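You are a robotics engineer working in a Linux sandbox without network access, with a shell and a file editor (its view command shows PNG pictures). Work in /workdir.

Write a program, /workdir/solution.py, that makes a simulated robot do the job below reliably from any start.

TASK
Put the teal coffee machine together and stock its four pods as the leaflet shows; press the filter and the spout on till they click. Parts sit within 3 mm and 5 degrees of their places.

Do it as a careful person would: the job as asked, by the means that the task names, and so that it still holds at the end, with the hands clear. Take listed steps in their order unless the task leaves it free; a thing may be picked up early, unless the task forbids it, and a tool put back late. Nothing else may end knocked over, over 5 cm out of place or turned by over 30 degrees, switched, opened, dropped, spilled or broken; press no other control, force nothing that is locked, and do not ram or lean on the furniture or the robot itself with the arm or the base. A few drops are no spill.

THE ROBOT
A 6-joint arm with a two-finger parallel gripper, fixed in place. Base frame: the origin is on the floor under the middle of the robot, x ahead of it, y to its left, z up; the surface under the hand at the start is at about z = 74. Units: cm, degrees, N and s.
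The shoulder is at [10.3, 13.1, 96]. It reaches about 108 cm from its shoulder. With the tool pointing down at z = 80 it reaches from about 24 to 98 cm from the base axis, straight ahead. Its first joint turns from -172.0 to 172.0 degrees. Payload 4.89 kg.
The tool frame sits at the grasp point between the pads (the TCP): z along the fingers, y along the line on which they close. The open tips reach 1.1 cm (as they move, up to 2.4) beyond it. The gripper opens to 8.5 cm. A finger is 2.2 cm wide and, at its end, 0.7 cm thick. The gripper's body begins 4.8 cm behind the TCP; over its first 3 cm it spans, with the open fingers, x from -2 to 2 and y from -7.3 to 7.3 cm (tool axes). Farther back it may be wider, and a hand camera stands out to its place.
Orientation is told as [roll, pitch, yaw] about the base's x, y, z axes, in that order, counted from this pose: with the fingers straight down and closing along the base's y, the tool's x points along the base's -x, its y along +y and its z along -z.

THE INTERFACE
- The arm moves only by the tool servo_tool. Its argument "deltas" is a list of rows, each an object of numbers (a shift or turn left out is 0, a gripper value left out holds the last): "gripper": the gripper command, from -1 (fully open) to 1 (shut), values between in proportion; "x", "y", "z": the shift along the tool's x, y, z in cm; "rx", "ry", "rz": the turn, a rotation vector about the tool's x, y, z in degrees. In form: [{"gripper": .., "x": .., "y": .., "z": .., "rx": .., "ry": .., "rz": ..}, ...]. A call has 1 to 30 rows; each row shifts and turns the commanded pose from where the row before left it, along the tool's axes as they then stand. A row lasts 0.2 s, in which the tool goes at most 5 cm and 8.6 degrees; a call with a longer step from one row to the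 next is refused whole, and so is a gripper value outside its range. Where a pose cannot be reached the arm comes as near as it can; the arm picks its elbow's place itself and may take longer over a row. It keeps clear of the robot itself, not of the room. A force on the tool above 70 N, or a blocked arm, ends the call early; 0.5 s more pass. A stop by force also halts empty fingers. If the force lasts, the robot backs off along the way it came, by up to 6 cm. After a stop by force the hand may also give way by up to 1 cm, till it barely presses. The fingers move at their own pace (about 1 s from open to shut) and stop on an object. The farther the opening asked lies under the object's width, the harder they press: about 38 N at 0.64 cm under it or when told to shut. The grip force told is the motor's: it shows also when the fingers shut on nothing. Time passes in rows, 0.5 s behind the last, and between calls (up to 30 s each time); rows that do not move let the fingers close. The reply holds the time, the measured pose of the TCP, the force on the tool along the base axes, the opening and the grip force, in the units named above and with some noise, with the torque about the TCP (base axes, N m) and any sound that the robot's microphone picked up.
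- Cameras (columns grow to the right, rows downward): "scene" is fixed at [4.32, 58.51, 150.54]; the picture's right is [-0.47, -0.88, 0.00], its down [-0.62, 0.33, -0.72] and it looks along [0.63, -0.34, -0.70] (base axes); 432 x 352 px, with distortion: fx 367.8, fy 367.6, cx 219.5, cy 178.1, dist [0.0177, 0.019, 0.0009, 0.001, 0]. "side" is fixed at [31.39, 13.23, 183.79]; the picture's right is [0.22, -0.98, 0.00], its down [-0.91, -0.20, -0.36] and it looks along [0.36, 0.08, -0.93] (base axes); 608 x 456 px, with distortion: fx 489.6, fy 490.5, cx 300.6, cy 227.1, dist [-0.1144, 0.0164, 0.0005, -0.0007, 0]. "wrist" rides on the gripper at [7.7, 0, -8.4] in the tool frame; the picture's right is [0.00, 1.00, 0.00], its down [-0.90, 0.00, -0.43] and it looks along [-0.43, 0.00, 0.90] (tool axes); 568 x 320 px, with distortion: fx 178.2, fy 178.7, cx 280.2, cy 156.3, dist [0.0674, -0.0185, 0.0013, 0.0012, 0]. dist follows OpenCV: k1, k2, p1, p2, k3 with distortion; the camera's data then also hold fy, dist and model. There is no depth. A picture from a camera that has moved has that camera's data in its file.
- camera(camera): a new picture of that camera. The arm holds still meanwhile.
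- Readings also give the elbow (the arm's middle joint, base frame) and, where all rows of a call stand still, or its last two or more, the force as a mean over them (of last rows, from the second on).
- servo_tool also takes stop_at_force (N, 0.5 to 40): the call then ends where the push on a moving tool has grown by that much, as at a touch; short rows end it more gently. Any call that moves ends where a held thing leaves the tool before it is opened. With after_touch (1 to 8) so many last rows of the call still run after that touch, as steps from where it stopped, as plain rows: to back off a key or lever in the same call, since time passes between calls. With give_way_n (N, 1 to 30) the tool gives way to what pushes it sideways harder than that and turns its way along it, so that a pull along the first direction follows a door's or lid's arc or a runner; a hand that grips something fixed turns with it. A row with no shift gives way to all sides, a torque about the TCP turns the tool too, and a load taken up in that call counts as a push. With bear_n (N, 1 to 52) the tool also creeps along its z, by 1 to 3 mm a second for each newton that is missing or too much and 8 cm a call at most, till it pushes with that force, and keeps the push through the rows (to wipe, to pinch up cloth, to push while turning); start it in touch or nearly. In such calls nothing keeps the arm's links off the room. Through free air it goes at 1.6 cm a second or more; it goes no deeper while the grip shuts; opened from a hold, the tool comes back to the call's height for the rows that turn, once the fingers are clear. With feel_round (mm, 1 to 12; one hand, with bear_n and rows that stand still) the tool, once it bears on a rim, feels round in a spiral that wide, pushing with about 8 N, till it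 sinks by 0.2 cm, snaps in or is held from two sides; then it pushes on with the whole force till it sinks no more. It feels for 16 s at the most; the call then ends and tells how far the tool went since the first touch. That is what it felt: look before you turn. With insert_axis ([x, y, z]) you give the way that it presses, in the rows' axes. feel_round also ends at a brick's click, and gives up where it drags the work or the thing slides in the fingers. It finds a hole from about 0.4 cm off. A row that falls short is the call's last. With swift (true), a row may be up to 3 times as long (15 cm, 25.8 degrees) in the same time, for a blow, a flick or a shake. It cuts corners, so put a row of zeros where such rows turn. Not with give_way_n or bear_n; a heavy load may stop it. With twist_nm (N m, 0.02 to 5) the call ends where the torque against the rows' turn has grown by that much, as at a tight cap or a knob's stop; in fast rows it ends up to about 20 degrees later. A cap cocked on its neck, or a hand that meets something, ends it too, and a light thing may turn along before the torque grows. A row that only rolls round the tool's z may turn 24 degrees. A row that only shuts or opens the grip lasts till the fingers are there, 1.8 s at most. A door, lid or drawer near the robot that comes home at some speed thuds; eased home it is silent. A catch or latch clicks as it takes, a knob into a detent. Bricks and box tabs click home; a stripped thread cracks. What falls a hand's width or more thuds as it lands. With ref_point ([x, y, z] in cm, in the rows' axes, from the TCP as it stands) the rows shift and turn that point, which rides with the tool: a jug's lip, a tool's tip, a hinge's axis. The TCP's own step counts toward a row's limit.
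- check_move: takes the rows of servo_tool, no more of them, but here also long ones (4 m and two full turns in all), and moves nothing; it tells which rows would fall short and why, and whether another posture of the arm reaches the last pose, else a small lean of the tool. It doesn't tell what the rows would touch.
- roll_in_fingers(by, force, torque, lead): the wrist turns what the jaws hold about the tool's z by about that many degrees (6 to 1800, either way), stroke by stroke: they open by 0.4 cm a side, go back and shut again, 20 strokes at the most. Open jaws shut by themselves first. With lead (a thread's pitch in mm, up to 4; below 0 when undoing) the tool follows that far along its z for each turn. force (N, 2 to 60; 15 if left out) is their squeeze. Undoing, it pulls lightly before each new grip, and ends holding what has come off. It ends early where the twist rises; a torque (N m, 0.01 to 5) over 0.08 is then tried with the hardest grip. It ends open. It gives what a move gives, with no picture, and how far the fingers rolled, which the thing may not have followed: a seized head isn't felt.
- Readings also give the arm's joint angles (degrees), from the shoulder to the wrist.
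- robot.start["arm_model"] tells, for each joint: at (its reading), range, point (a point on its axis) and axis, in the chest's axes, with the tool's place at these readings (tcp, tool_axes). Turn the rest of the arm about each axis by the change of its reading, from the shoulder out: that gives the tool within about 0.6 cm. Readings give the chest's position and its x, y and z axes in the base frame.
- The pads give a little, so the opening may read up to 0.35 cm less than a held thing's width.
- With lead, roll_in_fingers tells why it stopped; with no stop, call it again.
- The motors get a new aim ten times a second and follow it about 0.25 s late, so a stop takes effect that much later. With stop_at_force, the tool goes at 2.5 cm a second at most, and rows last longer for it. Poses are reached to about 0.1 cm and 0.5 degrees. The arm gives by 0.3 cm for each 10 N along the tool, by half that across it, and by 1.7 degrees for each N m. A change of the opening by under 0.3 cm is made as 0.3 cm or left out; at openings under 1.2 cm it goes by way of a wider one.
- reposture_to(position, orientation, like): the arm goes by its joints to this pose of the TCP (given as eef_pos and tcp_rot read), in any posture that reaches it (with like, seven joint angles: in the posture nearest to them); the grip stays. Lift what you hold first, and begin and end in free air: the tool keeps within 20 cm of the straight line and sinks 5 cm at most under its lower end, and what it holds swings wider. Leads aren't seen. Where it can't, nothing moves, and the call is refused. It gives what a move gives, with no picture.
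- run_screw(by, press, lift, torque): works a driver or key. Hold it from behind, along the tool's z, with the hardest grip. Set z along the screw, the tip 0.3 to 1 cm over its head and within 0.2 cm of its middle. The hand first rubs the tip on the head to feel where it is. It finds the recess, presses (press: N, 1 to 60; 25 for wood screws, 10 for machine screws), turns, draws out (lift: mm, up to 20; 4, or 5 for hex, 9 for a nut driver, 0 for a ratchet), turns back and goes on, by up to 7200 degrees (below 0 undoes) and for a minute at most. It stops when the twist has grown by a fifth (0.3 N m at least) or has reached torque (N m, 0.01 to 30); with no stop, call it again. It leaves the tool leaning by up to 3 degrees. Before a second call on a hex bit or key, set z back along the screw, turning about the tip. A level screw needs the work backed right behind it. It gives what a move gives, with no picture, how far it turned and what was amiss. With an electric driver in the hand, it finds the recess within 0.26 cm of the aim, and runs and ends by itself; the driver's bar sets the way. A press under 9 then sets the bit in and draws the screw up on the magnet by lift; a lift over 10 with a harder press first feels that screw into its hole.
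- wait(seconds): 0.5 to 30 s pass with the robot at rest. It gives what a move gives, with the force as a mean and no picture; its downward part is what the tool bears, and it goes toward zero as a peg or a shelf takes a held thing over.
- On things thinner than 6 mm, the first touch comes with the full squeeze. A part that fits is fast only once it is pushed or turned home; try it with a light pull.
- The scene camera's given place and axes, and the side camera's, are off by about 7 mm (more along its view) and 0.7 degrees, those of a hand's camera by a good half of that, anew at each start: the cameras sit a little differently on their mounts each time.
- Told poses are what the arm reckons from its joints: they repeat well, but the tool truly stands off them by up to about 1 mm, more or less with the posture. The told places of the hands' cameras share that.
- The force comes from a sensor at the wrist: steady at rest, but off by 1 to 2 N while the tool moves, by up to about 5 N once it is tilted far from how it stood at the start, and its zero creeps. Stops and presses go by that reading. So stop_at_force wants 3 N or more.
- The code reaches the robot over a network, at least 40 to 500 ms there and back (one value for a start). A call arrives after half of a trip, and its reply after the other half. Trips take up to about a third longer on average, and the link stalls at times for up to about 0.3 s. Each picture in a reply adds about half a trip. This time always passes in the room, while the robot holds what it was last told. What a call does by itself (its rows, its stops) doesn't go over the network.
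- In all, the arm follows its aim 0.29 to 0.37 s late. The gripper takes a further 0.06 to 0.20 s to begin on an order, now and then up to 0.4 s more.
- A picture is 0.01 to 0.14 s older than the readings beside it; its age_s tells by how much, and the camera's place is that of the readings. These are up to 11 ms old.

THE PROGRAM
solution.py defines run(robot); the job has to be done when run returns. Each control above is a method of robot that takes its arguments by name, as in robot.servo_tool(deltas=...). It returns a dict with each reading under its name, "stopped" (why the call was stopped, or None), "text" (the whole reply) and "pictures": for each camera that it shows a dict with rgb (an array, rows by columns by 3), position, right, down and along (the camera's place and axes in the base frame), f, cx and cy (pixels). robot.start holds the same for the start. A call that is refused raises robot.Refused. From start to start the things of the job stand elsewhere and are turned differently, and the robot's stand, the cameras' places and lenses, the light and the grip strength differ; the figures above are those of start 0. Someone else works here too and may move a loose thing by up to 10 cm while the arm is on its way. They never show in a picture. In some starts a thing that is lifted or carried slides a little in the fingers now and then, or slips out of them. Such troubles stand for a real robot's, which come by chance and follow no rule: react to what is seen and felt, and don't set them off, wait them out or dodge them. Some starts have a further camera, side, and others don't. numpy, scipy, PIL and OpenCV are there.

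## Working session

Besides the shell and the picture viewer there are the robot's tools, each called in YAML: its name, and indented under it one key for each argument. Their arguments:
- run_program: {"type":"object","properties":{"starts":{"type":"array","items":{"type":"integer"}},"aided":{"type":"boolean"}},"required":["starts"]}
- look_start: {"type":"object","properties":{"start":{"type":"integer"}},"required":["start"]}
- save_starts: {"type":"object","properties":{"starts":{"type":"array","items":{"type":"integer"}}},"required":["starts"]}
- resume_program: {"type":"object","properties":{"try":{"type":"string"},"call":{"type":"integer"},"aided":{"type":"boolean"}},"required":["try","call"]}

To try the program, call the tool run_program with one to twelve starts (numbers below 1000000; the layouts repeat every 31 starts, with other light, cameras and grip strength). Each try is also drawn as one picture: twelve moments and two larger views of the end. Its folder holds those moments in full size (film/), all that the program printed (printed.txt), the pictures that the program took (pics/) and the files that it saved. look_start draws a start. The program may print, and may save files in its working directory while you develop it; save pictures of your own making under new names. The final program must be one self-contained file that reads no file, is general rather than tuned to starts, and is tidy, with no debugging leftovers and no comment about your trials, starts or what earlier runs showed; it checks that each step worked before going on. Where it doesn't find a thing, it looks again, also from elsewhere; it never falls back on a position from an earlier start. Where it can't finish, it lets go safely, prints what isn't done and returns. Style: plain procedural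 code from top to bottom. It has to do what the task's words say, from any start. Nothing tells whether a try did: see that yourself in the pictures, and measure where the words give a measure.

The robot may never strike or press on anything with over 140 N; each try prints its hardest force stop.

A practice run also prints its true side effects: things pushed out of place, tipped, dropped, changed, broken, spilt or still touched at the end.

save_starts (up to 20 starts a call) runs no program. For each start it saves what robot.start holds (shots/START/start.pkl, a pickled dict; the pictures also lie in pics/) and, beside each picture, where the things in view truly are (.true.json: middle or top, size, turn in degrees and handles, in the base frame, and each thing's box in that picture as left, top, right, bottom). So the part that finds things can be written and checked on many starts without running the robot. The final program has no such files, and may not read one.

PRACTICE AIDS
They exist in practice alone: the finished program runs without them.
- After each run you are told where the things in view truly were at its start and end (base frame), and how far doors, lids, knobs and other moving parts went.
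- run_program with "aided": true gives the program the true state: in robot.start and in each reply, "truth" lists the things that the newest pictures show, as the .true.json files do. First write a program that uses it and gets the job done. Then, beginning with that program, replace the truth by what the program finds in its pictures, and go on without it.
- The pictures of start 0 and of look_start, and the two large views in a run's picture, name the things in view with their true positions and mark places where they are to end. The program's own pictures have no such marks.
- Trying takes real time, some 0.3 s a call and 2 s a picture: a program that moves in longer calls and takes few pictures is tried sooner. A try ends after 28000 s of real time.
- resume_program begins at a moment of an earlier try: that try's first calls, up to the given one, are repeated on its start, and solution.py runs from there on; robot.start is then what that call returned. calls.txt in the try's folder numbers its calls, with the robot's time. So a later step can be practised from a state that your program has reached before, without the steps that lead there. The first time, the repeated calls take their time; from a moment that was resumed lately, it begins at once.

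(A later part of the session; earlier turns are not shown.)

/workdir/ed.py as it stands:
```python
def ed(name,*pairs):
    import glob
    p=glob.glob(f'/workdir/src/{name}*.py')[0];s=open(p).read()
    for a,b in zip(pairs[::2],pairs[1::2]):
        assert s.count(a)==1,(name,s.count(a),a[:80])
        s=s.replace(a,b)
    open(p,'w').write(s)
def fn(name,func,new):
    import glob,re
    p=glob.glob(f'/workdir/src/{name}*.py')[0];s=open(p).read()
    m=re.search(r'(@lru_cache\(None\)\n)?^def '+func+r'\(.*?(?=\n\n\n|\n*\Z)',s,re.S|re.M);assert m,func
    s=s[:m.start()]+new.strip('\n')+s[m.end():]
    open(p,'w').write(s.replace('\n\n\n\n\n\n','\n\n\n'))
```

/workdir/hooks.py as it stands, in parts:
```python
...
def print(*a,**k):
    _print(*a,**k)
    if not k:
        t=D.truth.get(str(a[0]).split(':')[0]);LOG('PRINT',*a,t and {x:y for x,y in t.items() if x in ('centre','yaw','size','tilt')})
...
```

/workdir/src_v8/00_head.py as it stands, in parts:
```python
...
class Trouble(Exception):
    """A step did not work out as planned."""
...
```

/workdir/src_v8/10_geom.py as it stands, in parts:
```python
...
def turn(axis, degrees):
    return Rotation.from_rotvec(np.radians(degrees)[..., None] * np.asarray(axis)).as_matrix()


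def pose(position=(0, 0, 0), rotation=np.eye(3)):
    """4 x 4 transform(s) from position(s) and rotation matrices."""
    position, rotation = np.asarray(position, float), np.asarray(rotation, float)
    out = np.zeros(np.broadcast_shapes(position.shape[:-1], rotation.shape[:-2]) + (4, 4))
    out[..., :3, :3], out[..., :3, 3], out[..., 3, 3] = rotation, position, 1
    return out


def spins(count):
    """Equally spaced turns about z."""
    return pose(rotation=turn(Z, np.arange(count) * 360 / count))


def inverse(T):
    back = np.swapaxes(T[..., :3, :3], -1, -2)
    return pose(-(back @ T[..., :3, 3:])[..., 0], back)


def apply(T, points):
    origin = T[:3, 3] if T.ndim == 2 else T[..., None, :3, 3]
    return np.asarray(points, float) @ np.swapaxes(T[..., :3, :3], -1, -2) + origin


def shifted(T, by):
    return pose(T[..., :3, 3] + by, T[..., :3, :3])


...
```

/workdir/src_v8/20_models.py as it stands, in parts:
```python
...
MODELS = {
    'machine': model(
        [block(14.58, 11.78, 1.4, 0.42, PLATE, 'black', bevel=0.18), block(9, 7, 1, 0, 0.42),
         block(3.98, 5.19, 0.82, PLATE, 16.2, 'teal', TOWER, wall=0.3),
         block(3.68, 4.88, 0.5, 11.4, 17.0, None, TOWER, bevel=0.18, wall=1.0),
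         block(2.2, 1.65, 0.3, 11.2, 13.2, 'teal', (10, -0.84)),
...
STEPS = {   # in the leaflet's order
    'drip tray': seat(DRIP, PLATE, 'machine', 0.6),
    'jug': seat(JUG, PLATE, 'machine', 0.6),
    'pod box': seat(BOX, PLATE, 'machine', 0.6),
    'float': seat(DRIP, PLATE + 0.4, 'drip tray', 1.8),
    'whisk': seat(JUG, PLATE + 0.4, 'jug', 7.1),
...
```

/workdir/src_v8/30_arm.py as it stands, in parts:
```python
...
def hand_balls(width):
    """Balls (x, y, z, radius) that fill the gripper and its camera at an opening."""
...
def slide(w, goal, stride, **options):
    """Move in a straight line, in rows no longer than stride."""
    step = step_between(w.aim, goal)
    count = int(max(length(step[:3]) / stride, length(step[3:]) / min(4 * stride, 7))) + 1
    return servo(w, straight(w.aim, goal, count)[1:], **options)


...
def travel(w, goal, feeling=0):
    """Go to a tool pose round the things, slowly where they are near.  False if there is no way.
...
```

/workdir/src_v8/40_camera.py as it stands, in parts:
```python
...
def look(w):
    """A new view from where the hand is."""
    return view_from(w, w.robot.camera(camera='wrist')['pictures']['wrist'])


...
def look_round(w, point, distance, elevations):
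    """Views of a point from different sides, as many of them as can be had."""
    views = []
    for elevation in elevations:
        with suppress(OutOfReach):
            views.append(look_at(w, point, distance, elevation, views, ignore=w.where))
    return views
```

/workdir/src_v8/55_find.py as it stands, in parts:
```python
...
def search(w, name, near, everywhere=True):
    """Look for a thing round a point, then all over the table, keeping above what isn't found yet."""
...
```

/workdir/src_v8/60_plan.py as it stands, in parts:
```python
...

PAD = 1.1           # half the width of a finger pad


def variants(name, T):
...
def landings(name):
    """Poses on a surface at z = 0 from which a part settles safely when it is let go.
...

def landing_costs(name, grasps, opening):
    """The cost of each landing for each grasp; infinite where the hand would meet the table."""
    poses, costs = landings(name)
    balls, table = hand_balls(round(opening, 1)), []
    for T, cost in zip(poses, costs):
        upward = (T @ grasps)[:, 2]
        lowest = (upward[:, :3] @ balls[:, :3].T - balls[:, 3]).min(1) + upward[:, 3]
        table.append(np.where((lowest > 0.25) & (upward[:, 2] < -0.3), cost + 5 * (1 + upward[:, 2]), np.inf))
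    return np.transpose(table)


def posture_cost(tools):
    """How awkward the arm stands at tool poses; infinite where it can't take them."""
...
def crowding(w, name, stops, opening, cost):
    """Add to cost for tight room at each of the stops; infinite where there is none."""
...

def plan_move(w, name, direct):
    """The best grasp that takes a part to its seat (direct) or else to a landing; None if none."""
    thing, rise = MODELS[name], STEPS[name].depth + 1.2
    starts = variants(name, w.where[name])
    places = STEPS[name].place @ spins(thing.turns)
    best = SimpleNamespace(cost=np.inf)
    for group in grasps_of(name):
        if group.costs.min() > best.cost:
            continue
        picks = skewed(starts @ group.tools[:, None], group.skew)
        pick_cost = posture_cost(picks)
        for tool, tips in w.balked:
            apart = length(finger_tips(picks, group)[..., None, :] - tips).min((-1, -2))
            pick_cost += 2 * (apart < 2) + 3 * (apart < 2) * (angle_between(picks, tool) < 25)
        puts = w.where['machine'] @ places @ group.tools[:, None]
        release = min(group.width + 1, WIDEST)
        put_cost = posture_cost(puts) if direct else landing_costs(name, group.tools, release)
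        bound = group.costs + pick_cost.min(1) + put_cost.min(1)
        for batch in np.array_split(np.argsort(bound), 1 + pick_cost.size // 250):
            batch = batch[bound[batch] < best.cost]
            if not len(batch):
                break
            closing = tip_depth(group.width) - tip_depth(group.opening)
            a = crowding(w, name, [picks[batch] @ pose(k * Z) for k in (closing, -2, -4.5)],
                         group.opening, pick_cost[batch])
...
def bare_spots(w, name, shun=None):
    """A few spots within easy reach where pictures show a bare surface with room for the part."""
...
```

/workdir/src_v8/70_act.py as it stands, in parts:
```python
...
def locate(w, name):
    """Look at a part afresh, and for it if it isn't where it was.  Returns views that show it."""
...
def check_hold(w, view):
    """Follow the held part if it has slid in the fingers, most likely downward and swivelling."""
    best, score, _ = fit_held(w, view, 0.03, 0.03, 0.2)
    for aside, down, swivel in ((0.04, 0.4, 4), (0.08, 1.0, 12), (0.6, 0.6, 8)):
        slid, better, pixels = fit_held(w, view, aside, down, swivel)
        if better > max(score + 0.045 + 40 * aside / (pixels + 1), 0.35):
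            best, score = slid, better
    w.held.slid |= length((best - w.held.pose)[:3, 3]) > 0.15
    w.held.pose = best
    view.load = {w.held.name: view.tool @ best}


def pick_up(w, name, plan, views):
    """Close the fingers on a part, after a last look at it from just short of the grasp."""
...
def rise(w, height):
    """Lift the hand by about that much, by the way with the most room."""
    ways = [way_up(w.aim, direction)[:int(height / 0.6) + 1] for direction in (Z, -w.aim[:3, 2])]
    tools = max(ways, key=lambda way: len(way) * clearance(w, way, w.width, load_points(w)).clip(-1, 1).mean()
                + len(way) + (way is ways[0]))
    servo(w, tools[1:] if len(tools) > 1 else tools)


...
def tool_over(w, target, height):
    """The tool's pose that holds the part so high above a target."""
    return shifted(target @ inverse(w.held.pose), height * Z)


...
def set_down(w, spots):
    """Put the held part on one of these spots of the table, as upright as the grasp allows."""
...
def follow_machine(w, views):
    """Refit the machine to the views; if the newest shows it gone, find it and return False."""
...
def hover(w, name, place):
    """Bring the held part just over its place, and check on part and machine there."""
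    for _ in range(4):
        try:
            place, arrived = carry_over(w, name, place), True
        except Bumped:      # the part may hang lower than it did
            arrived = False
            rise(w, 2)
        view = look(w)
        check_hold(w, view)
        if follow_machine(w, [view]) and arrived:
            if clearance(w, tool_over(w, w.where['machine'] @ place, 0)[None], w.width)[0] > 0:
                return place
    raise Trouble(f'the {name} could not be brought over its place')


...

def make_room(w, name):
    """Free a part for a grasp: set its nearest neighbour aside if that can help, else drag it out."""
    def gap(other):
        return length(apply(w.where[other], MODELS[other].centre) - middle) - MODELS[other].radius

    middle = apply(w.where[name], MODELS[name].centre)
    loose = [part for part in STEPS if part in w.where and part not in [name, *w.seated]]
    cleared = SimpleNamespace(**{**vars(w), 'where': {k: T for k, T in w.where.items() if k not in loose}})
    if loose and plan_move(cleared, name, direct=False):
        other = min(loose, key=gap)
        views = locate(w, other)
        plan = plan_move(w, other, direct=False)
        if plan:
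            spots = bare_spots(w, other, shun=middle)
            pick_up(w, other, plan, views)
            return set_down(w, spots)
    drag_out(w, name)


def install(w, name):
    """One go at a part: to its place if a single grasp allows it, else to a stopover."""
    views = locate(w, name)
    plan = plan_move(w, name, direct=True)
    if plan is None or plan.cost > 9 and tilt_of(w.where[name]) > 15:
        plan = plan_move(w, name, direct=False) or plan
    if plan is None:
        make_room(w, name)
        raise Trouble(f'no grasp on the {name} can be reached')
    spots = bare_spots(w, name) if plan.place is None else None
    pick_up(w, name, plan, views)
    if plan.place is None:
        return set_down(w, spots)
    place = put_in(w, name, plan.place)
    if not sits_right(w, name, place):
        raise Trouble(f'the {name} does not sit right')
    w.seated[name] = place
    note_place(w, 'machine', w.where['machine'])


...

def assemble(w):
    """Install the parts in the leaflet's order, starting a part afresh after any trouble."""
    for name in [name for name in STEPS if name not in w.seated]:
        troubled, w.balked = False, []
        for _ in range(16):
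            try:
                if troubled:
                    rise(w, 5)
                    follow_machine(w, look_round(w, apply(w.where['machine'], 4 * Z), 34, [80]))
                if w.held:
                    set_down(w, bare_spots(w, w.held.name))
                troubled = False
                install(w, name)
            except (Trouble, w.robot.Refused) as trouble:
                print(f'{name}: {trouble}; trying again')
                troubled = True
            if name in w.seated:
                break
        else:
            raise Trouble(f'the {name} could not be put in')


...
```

```bash
cd /workdir && cat > e91.py <<'EOF'
import glob,re,collections,numpy as np
S=collections.defaultdict(list)
for f in sorted(glob.glob('runs/0[12]*/log.txt')):
    if int(f[5:8])<17: continue
    n=None
    for l in open(f):
        m=re.match(r'\[(\d+)\] ===== (.*) clock',l)
        if m: n=m[2]
        m=re.match(r'\[(\d+)\]   hold \[.*?\] \[(.*?)\] w ([\d.]+)(.*)',l)
        if m:
            s,p=map(float,m[2].split()); S[n if 'pod' not in n or 'box' in n else 'pod'].append((s,p,f[5:-8],m[1],m[4].strip()))
for n,v in S.items():
    v.sort(); print(n,len(v),'median',v[len(v)//2][0],'px med',np.median([x[1] for x in v]).round(),'px min',min(x[1] for x in v))
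    for x in v[:4]: print('     ',x)
EOF
python3 e91.py
```

```text
drip tray 123 median 0.63 px med 593.0 px min 500.93
      (0.25, 599.44, '021_start386', '70', 'err [ 34.05 -23.97   3.94] yaw -12.1')
      (0.31, 588.6, '019_start378', '46', 'err [0.02 0.02 0.04] yaw 0.2')
      (0.35, 587.51, '023_start409', '45', 'err [ 0.03 -0.02 -0.03] yaw 0.5')
      (0.38, 500.93, '021_start386', '46', 'err [ 33.87 -24.11   3.68] yaw -11.8')
jug 108 median 0.62 px med 391.0 px min 367.82
      (0.47, 398.34, '017_start341', '66', 'err [-0.05 -0.05  0.01]')
      (0.48, 385.81, '022_start395', '69', 'err [ 0.05  0.02 -0.07]')
      (0.48, 386.11, '017_start358', '71', 'err [ 0.04 -0.01 -0.03]')
      (0.48, 393.08, '023_start408', '69', 'err [-0.07 -0.21 -0.27]')
pod box 99 median 0.73 px med 486.0 px min 359.03
      (0.15, 482.38, '021_start388', '96', 'err [ 2.01  1.81 -0.11] yaw 0.1')
      (0.17, 450.82, '021_start388', '142', 'err [ 2.34  2.11 -0.13] yaw 0.4')
      (0.18, 447.29, '021_start388', '139', 'err [ 2.27  2.1  -0.15] yaw 0.4')
      (0.18, 450.61, '021_start388', '166', 'err [-2.67 -1.57 -0.19] yaw 0.1')
float 86 median 0.75 px med 30.0 px min 24.65
      (0.21, 30.66, '023_start409', '110', 'err [ 0.01  0.09 -0.02]')
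      (0.25, 29.35, '017_start347', '111', 'err [0.02 0.01 0.05]')
      (0.29, 29.79, '022_start396', '111', 'err [ 0.05 -0.03  0.01]')
      (0.39, 29.9, '025_start427', '108', 'err [0.02 0.06 0.01]')
whisk 80 median 0.53 px med 174.0 px min 153.75
      (0.18, 164.44, '019_start347', '132', 'err [-0.   -0.05 -0.12]')
      (0.19, 175.28, '023_start409', '131', 'err [ 0.04  0.03 -0.02]')
      (0.21, 168.64, '019_start378', '133', 'err [ 0.02 -0.05  0.11]')
      (0.23, 161.99, '017_start347', '132', 'err [-0.03 -0.13 -0.11]')
cup grid 92 median 0.62 px med 1289.0 px min 1230.0
      (0.48, 1296.78, '017_start330', '165', 'err [-0.08 -0.02  0.03] yaw 0.2')
      (0.49, 1253.66, '017_start371', '154', 'err [0.01 0.03 0.1 ] yaw -0.2')
      (0.5, 1305.96, '017_start355', '658', 'err [-0.01 -0.08  0.02] yaw -0.2')
      (0.51, 1282.61, '023_start410', '216', 'err [-0.06  0.09  0.11] yaw 0.3')
round lid 82 median 0.42 px med 198.0 px min 157.83
      (0.3, 166.85, '025_start430', '199', 'err [ 0.05 -0.03 -0.13]')
      (0.3, 176.48, '017_start354', '175', 'err [-0.01  0.   -0.03]')
      (0.31, 177.89, '025_start436', '175', 'err [-0.03 -0.01 -0.01]')
      (0.32, 172.29, '023_start408', '179', 'err [-0.04  0.05 -0.13]')
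box lid 81 median 0.75 px med 242.0 px min 218.34
      (0.61, 235.47, '022_start400', '232', 'err [-0.05 -0.06  0.05] yaw 0.2')
      (0.61, 240.69, '025_start427', '198', 'err [-0.05 -0.02 -0.11] yaw 0.1')
      (0.62, 249.1, '025_start430', '220', 'err [-0.   -0.05 -0.13] yaw -0.3')
      (0.66, 232.36, '017_start338', '214', 'err [ 0.01 -0.06 -0.17] yaw 0.1')
tank 103 median 0.67 px med 539.0 px min 354.5
      (0.34, 462.34, '019_start382', '252', 'err [-0.06 -0.65  0.08] yaw -1.0')
      (0.35, 466.82, '019_start382', '249', 'err [-0.02 -0.63  0.15] yaw -0.2')
      (0.53, 506.09, '021_start391', '219', 'err [ 0.07 -0.11 -0.1 ] yaw 0.1')
      (0.54, 568.01, '022_start403', '316', 'err [-0.09 -0.09  0.  ] yaw -0.3')
filter 86 median 0.81 px med 332.0 px min 194.52
      (0.6, 403.13, '024_start425', '272', '')
      (0.61, 377.08, '022_start395', '277', '')
      (0.61, 410.2, '024_start418', '248', '')
      (0.65, 368.21, '025_start426', '276', '')
tank lid 90 median 0.62 px med 264.0 px min 111.84
      (0.26, 111.84, '017_start371', '367', 'err [ 0.07 -0.14  0.07]')
      (0.41, 258.32, '025_start427', '288', 'err [ 0.02 -0.08 -0.17] yaw 0.3')
      (0.41, 264.37, '021_start389', '271', 'err [ 0.11 -0.02 -0.12] yaw 0.3')
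      (0.41, 462.68, '018_start371', '54', '')
brew unit 84 median 0.71 px med 375.0 px min 308.56
      (0.39, 365.76, '024_start419', '291', 'err [ 0.07  0.13 -0.08] yaw 0.3')
      (0.5, 337.7, '023_start405', '341', 'err [ 0.06  0.03 -0.03] yaw -0.3')
      (0.54, 377.16, '023_start408', '292', 'err [ 0.1   0.08 -0.09] yaw -0.5')
      (0.56, 395.5, '021_start389', '293', 'err [ 0.02  0.01 -0.15] yaw 0.2')
hood 94 median 0.68 px med 371.0 px min 256.05
      (0.51, 363.33, '023_start386', '313', 'err [ 0.01  0.01 -0.04] yaw 0.4')
      (0.53, 256.05, '021_start383', '335', 'err [-0.31 -0.03 -0.  ] yaw 0.1')
      (0.59, 365.83, '018_start371', '125', 'err [0.04 0.08 0.02] yaw -0.4')
      (0.59, 378.15, '023_start411', '318', 'err [ 0.02 -0.05 -0.05] yaw -0.1')
spout 198 median 0.66 px med 218.0 px min 62.75
      (0.48, 214.25, '021_start391', '369', '')
      (0.5, 222.34, '021_start390', '371', '')
      (0.5, 304.93, '025_start431', '355', '')
      (0.51, 296.23, '024_start424', '342', '')
pod 363 median 0.48 px med 142.0 px min 59.63
      (0.11, 174.99, '025_start436', '411', 'err [-0.01 -0.06  0.1 ]')
      (0.12, 174.98, '025_start436', '408', 'err [-0.02 -0.07  0.12]')
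      (0.13, 169.39, '023_start406', '441', 'err [ 0.01 -0.09 -0.05]')
      (0.15, 115.32, '017_start330', '503', 'err [ 0.03 -0.15 -0.07]')
```

```bash
cd /workdir && cp solution.py final_v1.py && cat > solution.py <<'EOF'
def run(robot):
    print(robot.start['text'][:900])
    r = robot.camera(camera='wrist')
    print(r['gripper_width'], r['finger_force'])
EOF
cat runs/026_start443/pics/132_wrist.json | head -c 600; echo; cat runs/026_start443/pics/138_wrist.json | head -c 600
```

```text
{"position": [48.62, 23.36, 85.61], "right": [-0.8691, -0.4946, 0.0051], "down": [-0.4135, 0.7321, 0.5414], "along": [-0.2716, 0.4684, -0.8407], "f": 178.2, "cx": 280.2, "cy": 156.3, "fy": 178.7, "dist": [0.0674, -0.0185, 0.0013, 0.0012, 0], "model": "radial", "age_s": 0.119}
{"position": [73.93, -4.87, 91.09], "right": [-0.7792, 0.6268, 0.0027], "down": [0.5287, 0.6549, 0.5399], "along": [0.3367, 0.4222, -0.8417], "f": 178.2, "cx": 280.2, "cy": 156.3, "fy": 178.7, "dist": [0.0674, -0.0185, 0.0013, 0.0012, 0], "model": "radial", "age_s": 0.104}# notes (dev only)
```

resume_program:
  try: "026_start443"
  call: 109

```text
start 443: the program crashed; ended at 306 s after 1 calls; force stops 0; side effects: coffee float is still touched; picture: runs/027_start443/film.png
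truly, at the start (base frame, cm): teal coffee machine middle [76.3, 14.1, 82.5], turned -38.0 degrees; drip tray middle [51.6, 23.9, 75.5], turned -44.0 degrees; red float middle [43.8, 31.6, 75.8], turned 150.0 degrees; cup grid middle [39.9, 35.1, 75.2], turned -44.0 degrees; grey pod box middle [53.3, 49.9, 78.4], turned -44.0 degrees; grey box lid middle [59.5, 44.1, 75.5], turned -44.0 degrees; frother jug middle [46.4, 42.7, 78.1], turned -44.0 degrees; frother whisk middle [49.8, 35.7, 77.5], turned -66.0 degrees; round frother lid middle [65.8, 38.7, 75.6], turned -44.0 degrees; clear water tank middle [109.0, -4.7, 81.4], turned 126.0 degrees; black tank lid middle [102.5, -15.6, 75.5], turned -45.0 degrees; brew unit middle [102.0, 2.4, 77.7], turned -86.0 degrees; teal machine hood middle [92.8, -4.7, 76.9], turned -45.0 degrees; gold coffee pod middle [92.4, -17.9, 75.8], turned -45.0 degrees; purple coffee pod middle [83.8, -9.3, 75.8], turned -45.0 degrees; green coffee pod middle [100.9, -26.1, 75.4], turned 101.0 degrees
truly, at the end (base frame, cm): teal coffee machine middle [76.3, 14.1, 82.5], turned -38.0 degrees; drip tray middle [79.9, 2.5, 77.3], turned -38.0 degrees; red float middle [79.5, 2.1, 86.5], turned 63.0 degrees; cup grid middle [39.9, 35.1, 75.2], turned -44.0 degrees; grey pod box middle [72.2, 25.3, 80.2], turned -38.0 degrees; grey box lid middle [59.5, 44.1, 75.5], turned -44.0 degrees; frother jug middle [72.8, 8.9, 79.9], turned -81.0 degrees; frother whisk middle [49.8, 35.7, 77.5], turned -66.0 degrees; round frother lid middle [65.8, 38.7, 75.6], turned -44.0 degrees; clear water tank middle [109.0, -4.7, 81.4], turned 126.0 degrees; black tank lid middle [102.5, -15.6, 75.5], turned -45.0 degrees; brew unit middle [102.0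, 2.4, 77.7], turned -86.0 degrees; teal machine hood middle [92.8, -4.7, 76.9], turned -45.0 degrees; gold coffee pod middle [92.4, -17.9, 75.8], turned -45.0 degrees; purple coffee pod middle [83.8, -9.3, 75.8], turned -45.0 degrees; green coffee pod middle [100.9, -26.1, 75.4], turned 101.0 degrees
clock: 305.3
eef_pos: [79.33, 1.88, 83.61]
tcp_rot: [0.1, -7.2, 51.3]
force: [1.2, 0.3, 1.0]
mean force: [1.23, 0.61, 0.73]
moment: [-0.08, 0.18, 0.02]
gripper_width: 1.36
finger_force: 34.0
joint angles: [-11.2, 40.1, 0.0, 83.0, 126.3, 83.6, -62.3]
elbow: [33.0, -4.6, 128.51]
joints allow a turn about the tool's z of: [230.0, -110.0]
chest position: [0.01, -0.0, 95.99]
chest axes: [[1.0, 0.0, 0.0], [0.0, 1.0, 0.0], [0.0, 0.0, 1.0]]
Traceback (most recent call last):
  File "solution.py", line 4, in run
    print(r['gripper_width'], r['finger_force'])
          ~^^^^^^^^^^^^^^^^^
KeyError: 'gripper_width'
```

```bash
cd /workdir && cp final_v1.py solution.py && cat > e92.py <<'EOF'
exec(open('dev.py').read())
import re,collections
R=[];slips=collections.Counter();nruns=0
for f in sorted(glob.glob('runs/0[12]*/log.txt')):
    if int(f[5:8])<17: continue
    run=f[5:-8];n=None;nruns+=1
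    for l in open(f):
        m=re.match(r'\[(\d+)\] ===== (.*) clock',l)
        if m: n=m[2]
        m=re.match(r'\[(\d+)\]   picked w ([\d.]+)',l)
        if m: w0=float(m[2]);k0=int(m[1])
        m=re.search(r'PRINT .*the (.*) slipped',l)
        if m: slips[m[1]]+=1
        m=re.match(r'\[(\d+)\]   hold \[.*?\] \[(.*?)\] w ([\d.]+)(.*)',l)
        if m:
            s,p=map(float,m[2].split()); R.append((n,run,int(m[1]),s,float(m[3])-w0,k0))
print(nruns,slips)
dw=np.array([r[4] for r in R]);print(len(R),np.percentile(dw,[0,.2,1,5,50,95,99,100]))
for r in sorted(R,key=lambda r:r[4])[:14]: print(r)
pickle.dump(R,open('holds.pkl','wb'))
EOF
OMP_NUM_THREADS=1 python3 e92.py; cat src/55_find.py | sed -n 130,297p
```

```text
84 Counter({'tank lid': 6, 'brew unit': 5, 'box lid': 4, 'hood': 4, 'jug': 4, 'cup grid': 4, 'gold pod': 3, 'drip tray': 3, 'spout': 3, 'pod box': 2, 'purple pod': 2, 'tank': 2, 'whisk': 2, 'green pod': 1, 'filter': 1, 'float': 1})
1769 [-0.11 -0.08 -0.07  0.    0.    0.    0.    0.04]
('purple pod', '022_start385', 451, 0.53, -0.10999999999999988, 447)
('green pod', '022_start394', 420, 0.67, -0.08999999999999986, 416)
('green pod', '023_start405', 466, 0.57, -0.08999999999999986, 462)
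('gold pod', '019_start374', 486, 0.7, -0.08000000000000007, 482)
('gold pod', '019_start374', 489, 0.57, -0.08000000000000007, 482)
('gold pod', '019_start374', 494, 0.72, -0.08000000000000007, 482)
('gold pod', '019_start374', 497, 0.53, -0.08000000000000007, 482)
('gold pod', '019_start380', 442, 0.71, -0.08000000000000007, 438)
('red pod', '023_start408', 369, 0.54, -0.08000000000000007, 366)
('purple pod', '024_start423', 442, 0.52, -0.08000000000000007, 439)
('purple pod', '024_start423', 445, 0.47, -0.08000000000000007, 439)
('green pod', '017_start358', 420, 0.58, -0.07999999999999963, 417)
('green pod', '017_start358', 423, 0.31, -0.07999999999999963, 417)
('purple pod', '019_start374', 460, 0.23, -0.07999999999999963, 457)
def adopt(w, found, least, doubt=0.35):
    """Take the best matches first, each thing once, and none where another thing is."""
    taken = []
    for merit, name, T in sorted(found, key=lambda item: -item[0]):
        if merit > least and name not in taken and has_room(w, name, T, doubt):
            note_place(w, name, T)
            taken.append(name)
    return taken


def table_spots(w, step, inset):
    """A grid of points on the table."""
    xs, ys = [np.arange(low + inset, high - inset + 0.1, step) for low, high in TABLE_TOP]
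    return apply(bench(w), [(x, y, 0) for x in xs for y in ys]) * [1, 1, 0] + TABLE * Z


def sightings(w, views, name, centre, radius):
    """Where near centre the views suggest that a thing rests, on the table or the machine, best first."""
    if name in STEPS:
        found = matches(w, views, [name], centre, radius, resting_poses)
        if length((centre - w.where['machine'][:3, 3])[:2]) < radius + 18:
            found += matches(w, views, [name], centre, radius, resting_poses, TABLE + PLATE + 0.2)
    else:
        found = matches(w, views, [name], centre, radius, floor=TABLE)
    return sorted([item for item in found if has_room(w, name, item[2], 0.8)], key=lambda item: -item[0])


def best_sighting(w, views, name, centre):
    """The one match near centre that close views bear out best, in a list; empty if there is none."""
    found = sightings(w, views, name, centre, 5)[:1]
    if not found or name not in STEPS:
        return found
    merit, _, T = found[0]
    fitted = best_fit(w, views, name, T)
    gain = (likeness(w, views, name, fitted)[0] + 0.05) / (likeness(w, views, name, T)[0] + 0.05)
    return [(merit * gain, name, fitted)]


def wedged_sighting(w, views, name, centre):
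    """The best matches near centre of a part that is caught on others: (merit, name, pose).

    A match loses merit for what it would hide of the known things and yet shows."""
    def support(where):
        scene = SimpleNamespace(mount=w.mount, where=where)
        fits = [likeness(scene, views, *item) for item in where.items()]
        return sum((fit - 0.3) * pixels for fit, pixels in fits)

    def merit(T):
        if not has_room(w, name, T, 0.8):
            return -1
        pixels_per_cm = sum(view.lens[0, 0] / length(eye_of(w, view) - T[:3, 3]) for view in views)
        return (support({**w.where, name: T}) - without) / (7 * thing.radius * pixels_per_cm)

    def distinct(poses, count):
        kept = np.zeros((0, 4, 4))
        for T in poses:
            near = length(apply(kept, [thing.centre])[:, 0] - apply(T, thing.centre)) < 2
            if (near & (kept[:, :3, 2] @ T[:3, 2] > 0.8)).sum() < 2 and len(kept) < count:
                points = apply(T, thing.skin.solid)
                if abs(min(room_for(w, points[None], 0.0)[0], points[:, 2].min() - TABLE)) < 1.2:
                    kept = np.r_[kept, [T]]
        return kept

    thing, without = MODELS[name], support(w.where)
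    found = distinct([T for _, _, T in candidates(w, views, [name], centre, 12, wedged_poses, TABLE)], 400)
    found = [refine(w, views, name, T, [0.4, 0.4, 0.5, 8, 8, 6]) for T in found]
    found = distinct(sorted(found, key=lambda T: -likeness(w, views, name, T)[0]), 60)
    fits = [best_fit(w, views, name, T) for T in sorted(found, key=merit)[-3:]]
    return [(merit(T), name, T) for T in fits]


def scan(w, name, spots):
    """Look round these spots for a thing.  Returns the views that show it, or None."""
    thing = MODELS[name]
    seen, checked, doubtful = [], [w.mistaken.pop(name)] if name in w.mistaken else [], []
    for spot in spots:
        seen = seen[-3:] + look_round(w, spot + 3 * Z, 24 + thing.radius, [85] if seen else [85, 60])
        for merit, _, T in sightings(w, seen, name, spot, 18)[:2]:
            centre = apply(T, thing.centre)
            if merit > 0.07 and all(length(centre - c) > 3 for c in checked):
                checked.append(centre)
                views = look_round(w, centre, 16 + 1.2 * thing.radius, [80, 55, 55]) or seen
                found = best_sighting(w, views, name, centre)
                if adopt(w, found, 0.25):
                    return views
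                doubtful += [(item[0] - length(centre - spots[0]) / 500, item, views) for item in found]
        if spot is spots[0] and name not in w.where:
            views = look_round(w, spot + 8 * Z, 28, [85, 65, 65, 65])
            found = wedged_sighting(w, views, name, spot) if views else []
            if adopt(w, found, 0.35, 0.8):
                return views
            doubtful += [(item[0], item, views) for item in found]
    for _, item, views in sorted(doubtful, key=lambda entry: -entry[0]):
        if adopt(w, [item], 0.13, 0.8):
            return views
    return None


def search(w, name, near, everywhere=True):
    """Look for a thing round a point, then all over the table, keeping above what isn't found yet."""
    spots = table_spots(w, 17, 8)
    spots = spots[np.argsort(length(spots - near))] if everywhere else []
    lost = [name] + [part for part in STEPS if part not in w.where and not (w.held and w.held.name == part)]
    if not w.held and clearance(w, w.aim[None], WIDEST)[0] > 1:
        set_opening(w, WIDEST)      # out of the middle of the picture
    floor, w.floor = w.floor, TABLE + min(2 * max(MODELS[part].radius for part in lost), 15)
    try:
        return scan(w, name, [near * [1, 1, 0] + TABLE * Z, *spots])
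    finally:
        w.floor = floor


def review(w, view, skip=()):
    """Find again whatever this view shows to have left its place."""
    for name in [name for name in w.where if name not in w.seated and name not in skip]:
        thing, T = MODELS[name], w.where[name]
        shown = unhidden(w, view, name, T, apply(T, thing.skin.at))[1].mean()
        if shown > 0.2 and length(eye_of(w, view) - T[:3, 3]) < 30 + thing.radius:
            fitted = refine(w, [view], name, T, [0.15, 0.15, 0.1, 0.2, 0.2, 1])
            if likeness(w, [view], name, fitted)[0] < 0.2:
                search(w, name, apply(T, thing.centre), everywhere=False)


def survey(w):
    """Find the machine and the leaflet, calibrate the camera on the machine, and find the parts."""
    views, outward = [], (w.aim[:3, 3] - SHOULDER) * [1, 1, 0]
    out_and_up = max(48 - length(outward), 0) * unit(outward) + max(TABLE + 36 - w.aim[2, 3], 0) * Z
    slide(w, shifted(w.aim, out_and_up), 3)
    ahead = pose((52, 0, TABLE + 36), turn(Y, -20) @ DOWNWARD)
    for bearings, least in (((-38, 0, 38), 0.2), ((76, 19, -19, -76), 0.1)):
        for bearing in bearings:
            if travel(w, pose(rotation=turn(Z, bearing)) @ ahead):
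                views.append(look(w))
        for name in ('machine', 'leaflet'):
            adopt(w, matches(w, views, [name], (55, 0), 70, floor=TABLE), least)
        if len(w.where) == 2:
            break
    else:
        raise Trouble('the machine and its leaflet were not both found')

    w.floor = TABLE + 16
    for _ in range(4):
        middle, close = apply(w.where['machine'], 4 * Z), []
        for wrist, elevation in ((-110, 60), (0, 85), (110, 60), (0, 45)):
            close.append(look_at(w, middle, 27, elevation, close, wrist=wrist, ignore=['machine']))
        adopt(w, matches(w, close, ['machine'], middle, 14, floor=TABLE), 0.1)
        told_mount = w.mount
        calibrate(w, close, ['machine'])
        if min(likeness(w, [view], 'machine', w.where['machine'])[0] for view in close) > 0.35:
            break
        w.mount = told_mount

    found, beside = [], apply(inverse(bench(w)), middle)[0]
    for side in (-1, 1):
        tray = [view for x, y in ((28, -26), (28, -10), (41, -8), (41, -24))
                for view in look_round(w, apply(bench(w), (beside + side * x, y, 4)), 26, [85])]
        found += matches(w, tray, list(STEPS), apply(bench(w), (beside + side * 34, -18, 0)), 27)
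        close += tray
    adopt(w, found, 0.11)
    calibrate(w, close, [name for name in w.where if name != 'leaflet'])
    adopt(w, matches(w, views + close, ['leaflet'], bench(w)[:3, 3], 6, floor=TABLE), 0.15)
    w.mount_doubt = 0.2
    for name in sorted(set(STEPS) - set(w.where), key=lambda name: (-MODELS[name].radius, name)):
        guesses = [(merit, T[:3, 3]) for spot in table_spots(w, 30, 8)
                   for merit, _, T in matches(w, views + close, [name], spot, 16) if has_room(w, name, T)]
        w.hint[name] = max(guesses + [(0.05, middle)], key=lambda guess: guess[0])[1]
        search(w, name, w.hint[name])
    w.floor = TABLE + TRAY
```

```bash
cd /workdir && cat ed.py && cat > e93.py <<'EOF'
from ed import *
ed('60','''def landing_costs(name, grasps, opening):
    """The cost of each landing for each grasp; infinite where the hand would meet the table."""
    poses, costs = landings(name)
    balls, table = hand_balls(round(opening, 1)), []
    for T, cost in zip(poses, costs):
        upward = (T @ grasps)[:, 2]
        lowest = (upward[:, :3] @ balls[:, :3].T - balls[:, 3]).min(1) + upward[:, 3]
        table.append(np.where((lowest > 0.25) & (upward[:, 2] < -0.3), cost + 5 * (1 + upward[:, 2]), np.inf))
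    return np.transpose(table)
''','''def tipped(name, degrees):
    """A vessel tipped that far about its middle, every way and at several heights over z = 0."""
    thing = MODELS[name]
    leans = pose(rotation=turn(turn(Z, np.arange(0, 360, 45)) @ X, degrees)) @ pose(-thing.centre)
    return np.concatenate([shifted(leans, (thing.radius + gap) * Z) for gap in (1, 3, 6, 10)])


def landing_costs(name, grasps, opening, pouring=False):
    """The cost of each landing, or way to pour, for each grasp; infinite where the table is in the way."""
    poses, costs = (tipped(name, POUR), tipped(name, POUR)[:, 2, 3]) if pouring else landings(name)
    balls, table = hand_balls(round(opening, 1)), []
    for T, cost in zip(poses, costs):
        upward = (T @ grasps)[:, 2]
        lowest = (upward[:, :3] @ balls[:, :3].T - balls[:, 3]).min(1) + upward[:, 3]
        clear = lowest > 2 if pouring else (lowest > 0.25) & (upward[:, 2] < -0.3)
        table.append(np.where(clear, cost + 5 * (1 + upward[:, 2]), np.inf))
    return np.transpose(table)
''',
'''PAD = 1.1           # half the width of a finger pad
''','''PAD = 1.1           # half the width of a finger pad
POUR = 130          # the tilt at which a vessel is sure to empty
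''',
'def plan_move(w, name, direct):','def plan_move(w, name, direct, pouring=False):',
'landing_costs(name, group.tools, release)','landing_costs(name, group.tools, release, pouring)')
ed('70','''    """Follow the held part if it has slid in the fingers, most likely downward and swivelling."""
''','''    """Follow the held part if it has slid in the fingers, most likely downward and swivelling.

    False if it is in the hand but not anywhere near where it was."""
''','''    view.load = {w.held.name: view.tool @ best}
''','''    view.load = {w.held.name: view.tool @ best}
    return score > (0.35 if abs(w.width - w.held.width) > 0.15 else 0.06)
''','''        view = look(w)
        check_hold(w, view)
''','''        view = look(w)
        if not check_hold(w, view):
            raise Trouble(f'the {name} has shifted in the hand')
''','''def make_room(w, name):''','''def vessel_round(w, name):
    """The small vessel that a part lies in, or None."""
    middle = apply(w.where[name], MODELS[name].centre)
    for other in {'drip tray', 'jug', 'pod box'} & set(w.where) - {name}:
        body = MODELS[other].blocks[0]
        if (np.abs(apply(inverse(w.where[other]), middle) - body.centre) < body.half).all():
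            return other
    return None


def pour_out(w, name):
    """Lift a vessel, tip what it holds out on the table, and set it down elsewhere."""
    contents = [part for part in STEPS if part in w.where and vessel_round(w, part) == name]
    views = locate(w, name)
    plan = plan_move(w, name, direct=False, pouring=True)
    if plan is None:
        raise Trouble(f'no grasp on the {name} lets it be emptied')
    spots = bare_spots(w, name)
    for part in [name, *contents]:
        w.seated.pop(part, None)
    pick_up(w, name, plan, views)
    for part in contents:
        w.hint[part] = spots[0]
        del w.where[part]
    sites = (pose(spots)[:, None] @ spins(12)).reshape(-1, 1, 4, 4)
    stops = np.array([tool_over(w, sites @ tipped(name, lean), 0).reshape(-1, 4, 4)
                      for lean in np.linspace(0, POUR, 8)])
    cost = crowding(w, name, stops, w.width, posture_cost(stops).mean(0) + stops[-1, :, 2, 3])
    way = stops[:, cost.argmin()]
    if np.isinf(cost.min()) or not travel(w, way[0]):
        raise Trouble(f'there is no room to empty the {name}')
    for tool in [*way[1:], *way[::-1]]:
        slide(w, tool, 1.0)
    set_down(w, bare_spots(w, name, shun=spots[0]))


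def make_room(w, name):''',
'''    if plan is None:
        make_room(w, name)
''','''    if (plan is None or len(w.balked) > 1) and vessel_round(w, name):
        return pour_out(w, vessel_round(w, name))
    if plan is None:
        make_room(w, name)
''','''    w.seated[name] = place
''','''    w.seated[name], w.balked = place, []
''')
fn('70','assemble','''def assemble(w):
    """Install the parts in the leaflet's order, starting a part afresh after any trouble."""
    goes, troubled = dict.fromkeys(STEPS, 0), False
    while len(w.seated) < len(STEPS):
        name = next(name for name in STEPS if name not in w.seated)
        goes[name] += 1
        if goes[name] > 16:
            raise Trouble(f'the {name} could not be put in')
        try:
            if troubled:
                rise(w, 5)
                follow_machine(w, look_round(w, apply(w.where['machine'], 4 * Z), 34, [80]))
            if w.held:
                set_down(w, bare_spots(w, w.held.name))
            troubled = False
            install(w, name)
        except (Trouble, w.robot.Refused) as trouble:
            print(f'{name}: {trouble}; trying again')
            troubled = True
''')
EOF
python3 e93.py && grep -n "def assemble" -A24 src/70_act.py | tail -8; grep -n "def note_place" -A32 src/55_find.py; grep -n "def has_room" -A22 src/55_find.py
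```

```text
def ed(name,*pairs):
    import glob
    p=glob.glob(f'/workdir/src/{name}*.py')[0];s=open(p).read()
    for a,b in zip(pairs[::2],pairs[1::2]):
        assert s.count(a)==1,(name,s.count(a),a[:80])
        s=s.replace(a,b)
    open(p,'w').write(s)
def fn(name,func,new):
    import glob,re
    p=glob.glob(f'/workdir/src/{name}*.py')[0];s=open(p).read()
    m=re.search(r'(@lru_cache\(None\)\n)?^def '+func+r'\(.*?(?=\n\n\n|\n*\Z)',s,re.S|re.M);assert m,func
    s=s[:m.start()]+new.strip('\n')+s[m.end():]
    open(p,'w').write(s.replace('\n\n\n\n\n\n','\n\n\n'))
432-            print(f'{name}: {trouble}; trying again')
433-            troubled = True
434-
435-
436-def first_knowledge(robot):
437-    """All that is known of robot and room; the steps pass it round as w and keep it up to date."""
438-    w = SimpleNamespace(
439-        robot=robot,
95:def note_place(w, name, T):
96-    """Keep where a thing is.  What is seated on the machine goes with the machine."""
97-    w.where[name] = T
98-    if name == 'machine':
99-        w.where.update({part: T @ place for part, place in w.seated.items()})
100-
101-
102-def encloses(name, T, point):
103-    """Whether a point lies within a thing's outer bounds."""
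104-    thing = MODELS[name]
105-    return (np.abs(apply(inverse(T), point) - thing.centre) < np.ptp(thing.corners, axis=0) / 2).all()
106-
107-
108-def has_room(w, name, T, doubt=0.35):
109-    """Whether a thing can be at a pose: on the table, not in another and not behind the leaflet."""
110-    thing = MODELS[name]
111-    middle = apply(T, thing.centre)
112-    if 'leaflet' in w.where and name != 'leaflet':
113-        x, _, z = apply(inverse(w.where['leaflet']) @ T, thing.corners).T
114-        (left, right), (front, back) = TABLE_TOP
115-        along, deep, _ = apply(inverse(bench(w)), middle)
116-        on_table = left - 2 < along < right + 2 and front < deep < back + 4
117-        if not on_table or ((np.abs(x) < 20) & (z < -1)).any():
118-            return False
119-    for other, place in w.where.items():
120-        near = length(place[:3, 3] - T[:3, 3]) < 2 * (thing.radius + MODELS[other].radius)
121-        if near and other != name and not (name == 'machine' and other in w.seated):
122-            empty = other in ('hood', 'tank') and name != 'filter'
123-            around = encloses(name, T, apply(place, MODELS[other].centre)) and other not in w.seated
124-            nested = encloses(other, place, middle) and (empty or around)
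125-            if nested and other != 'machine' or overlap(name, T, other, place) > doubt:
126-                return False
127-    return True
108:def has_room(w, name, T, doubt=0.35):
109-    """Whether a thing can be at a pose: on the table, not in another and not behind the leaflet."""
110-    thing = MODELS[name]
111-    middle = apply(T, thing.centre)
112-    if 'leaflet' in w.where and name != 'leaflet':
113-        x, _, z = apply(inverse(w.where['leaflet']) @ T, thing.corners).T
114-        (left, right), (front, back) = TABLE_TOP
115-        along, deep, _ = apply(inverse(bench(w)), middle)
116-        on_table = left - 2 < along < right + 2 and front < deep < back + 4
117-        if not on_table or ((np.abs(x) < 20) & (z < -1)).any():
118-            return False
119-    for other, place in w.where.items():
120-        near = length(place[:3, 3] - T[:3, 3]) < 2 * (thing.radius + MODELS[other].radius)
121-        if near and other != name and not (name == 'machine' and other in w.seated):
122-            empty = other in ('hood', 'tank') and name != 'filter'
123-            around = encloses(name, T, apply(place, MODELS[other].centre)) and other not in w.seated
124-            nested = encloses(other, place, middle) and (empty or around)
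125-            if nested and other != 'machine' or overlap(name, T, other, place) > doubt:
126-                return False
127-    return True
128-
129-
130-def adopt(w, found, least, doubt=0.35):
```

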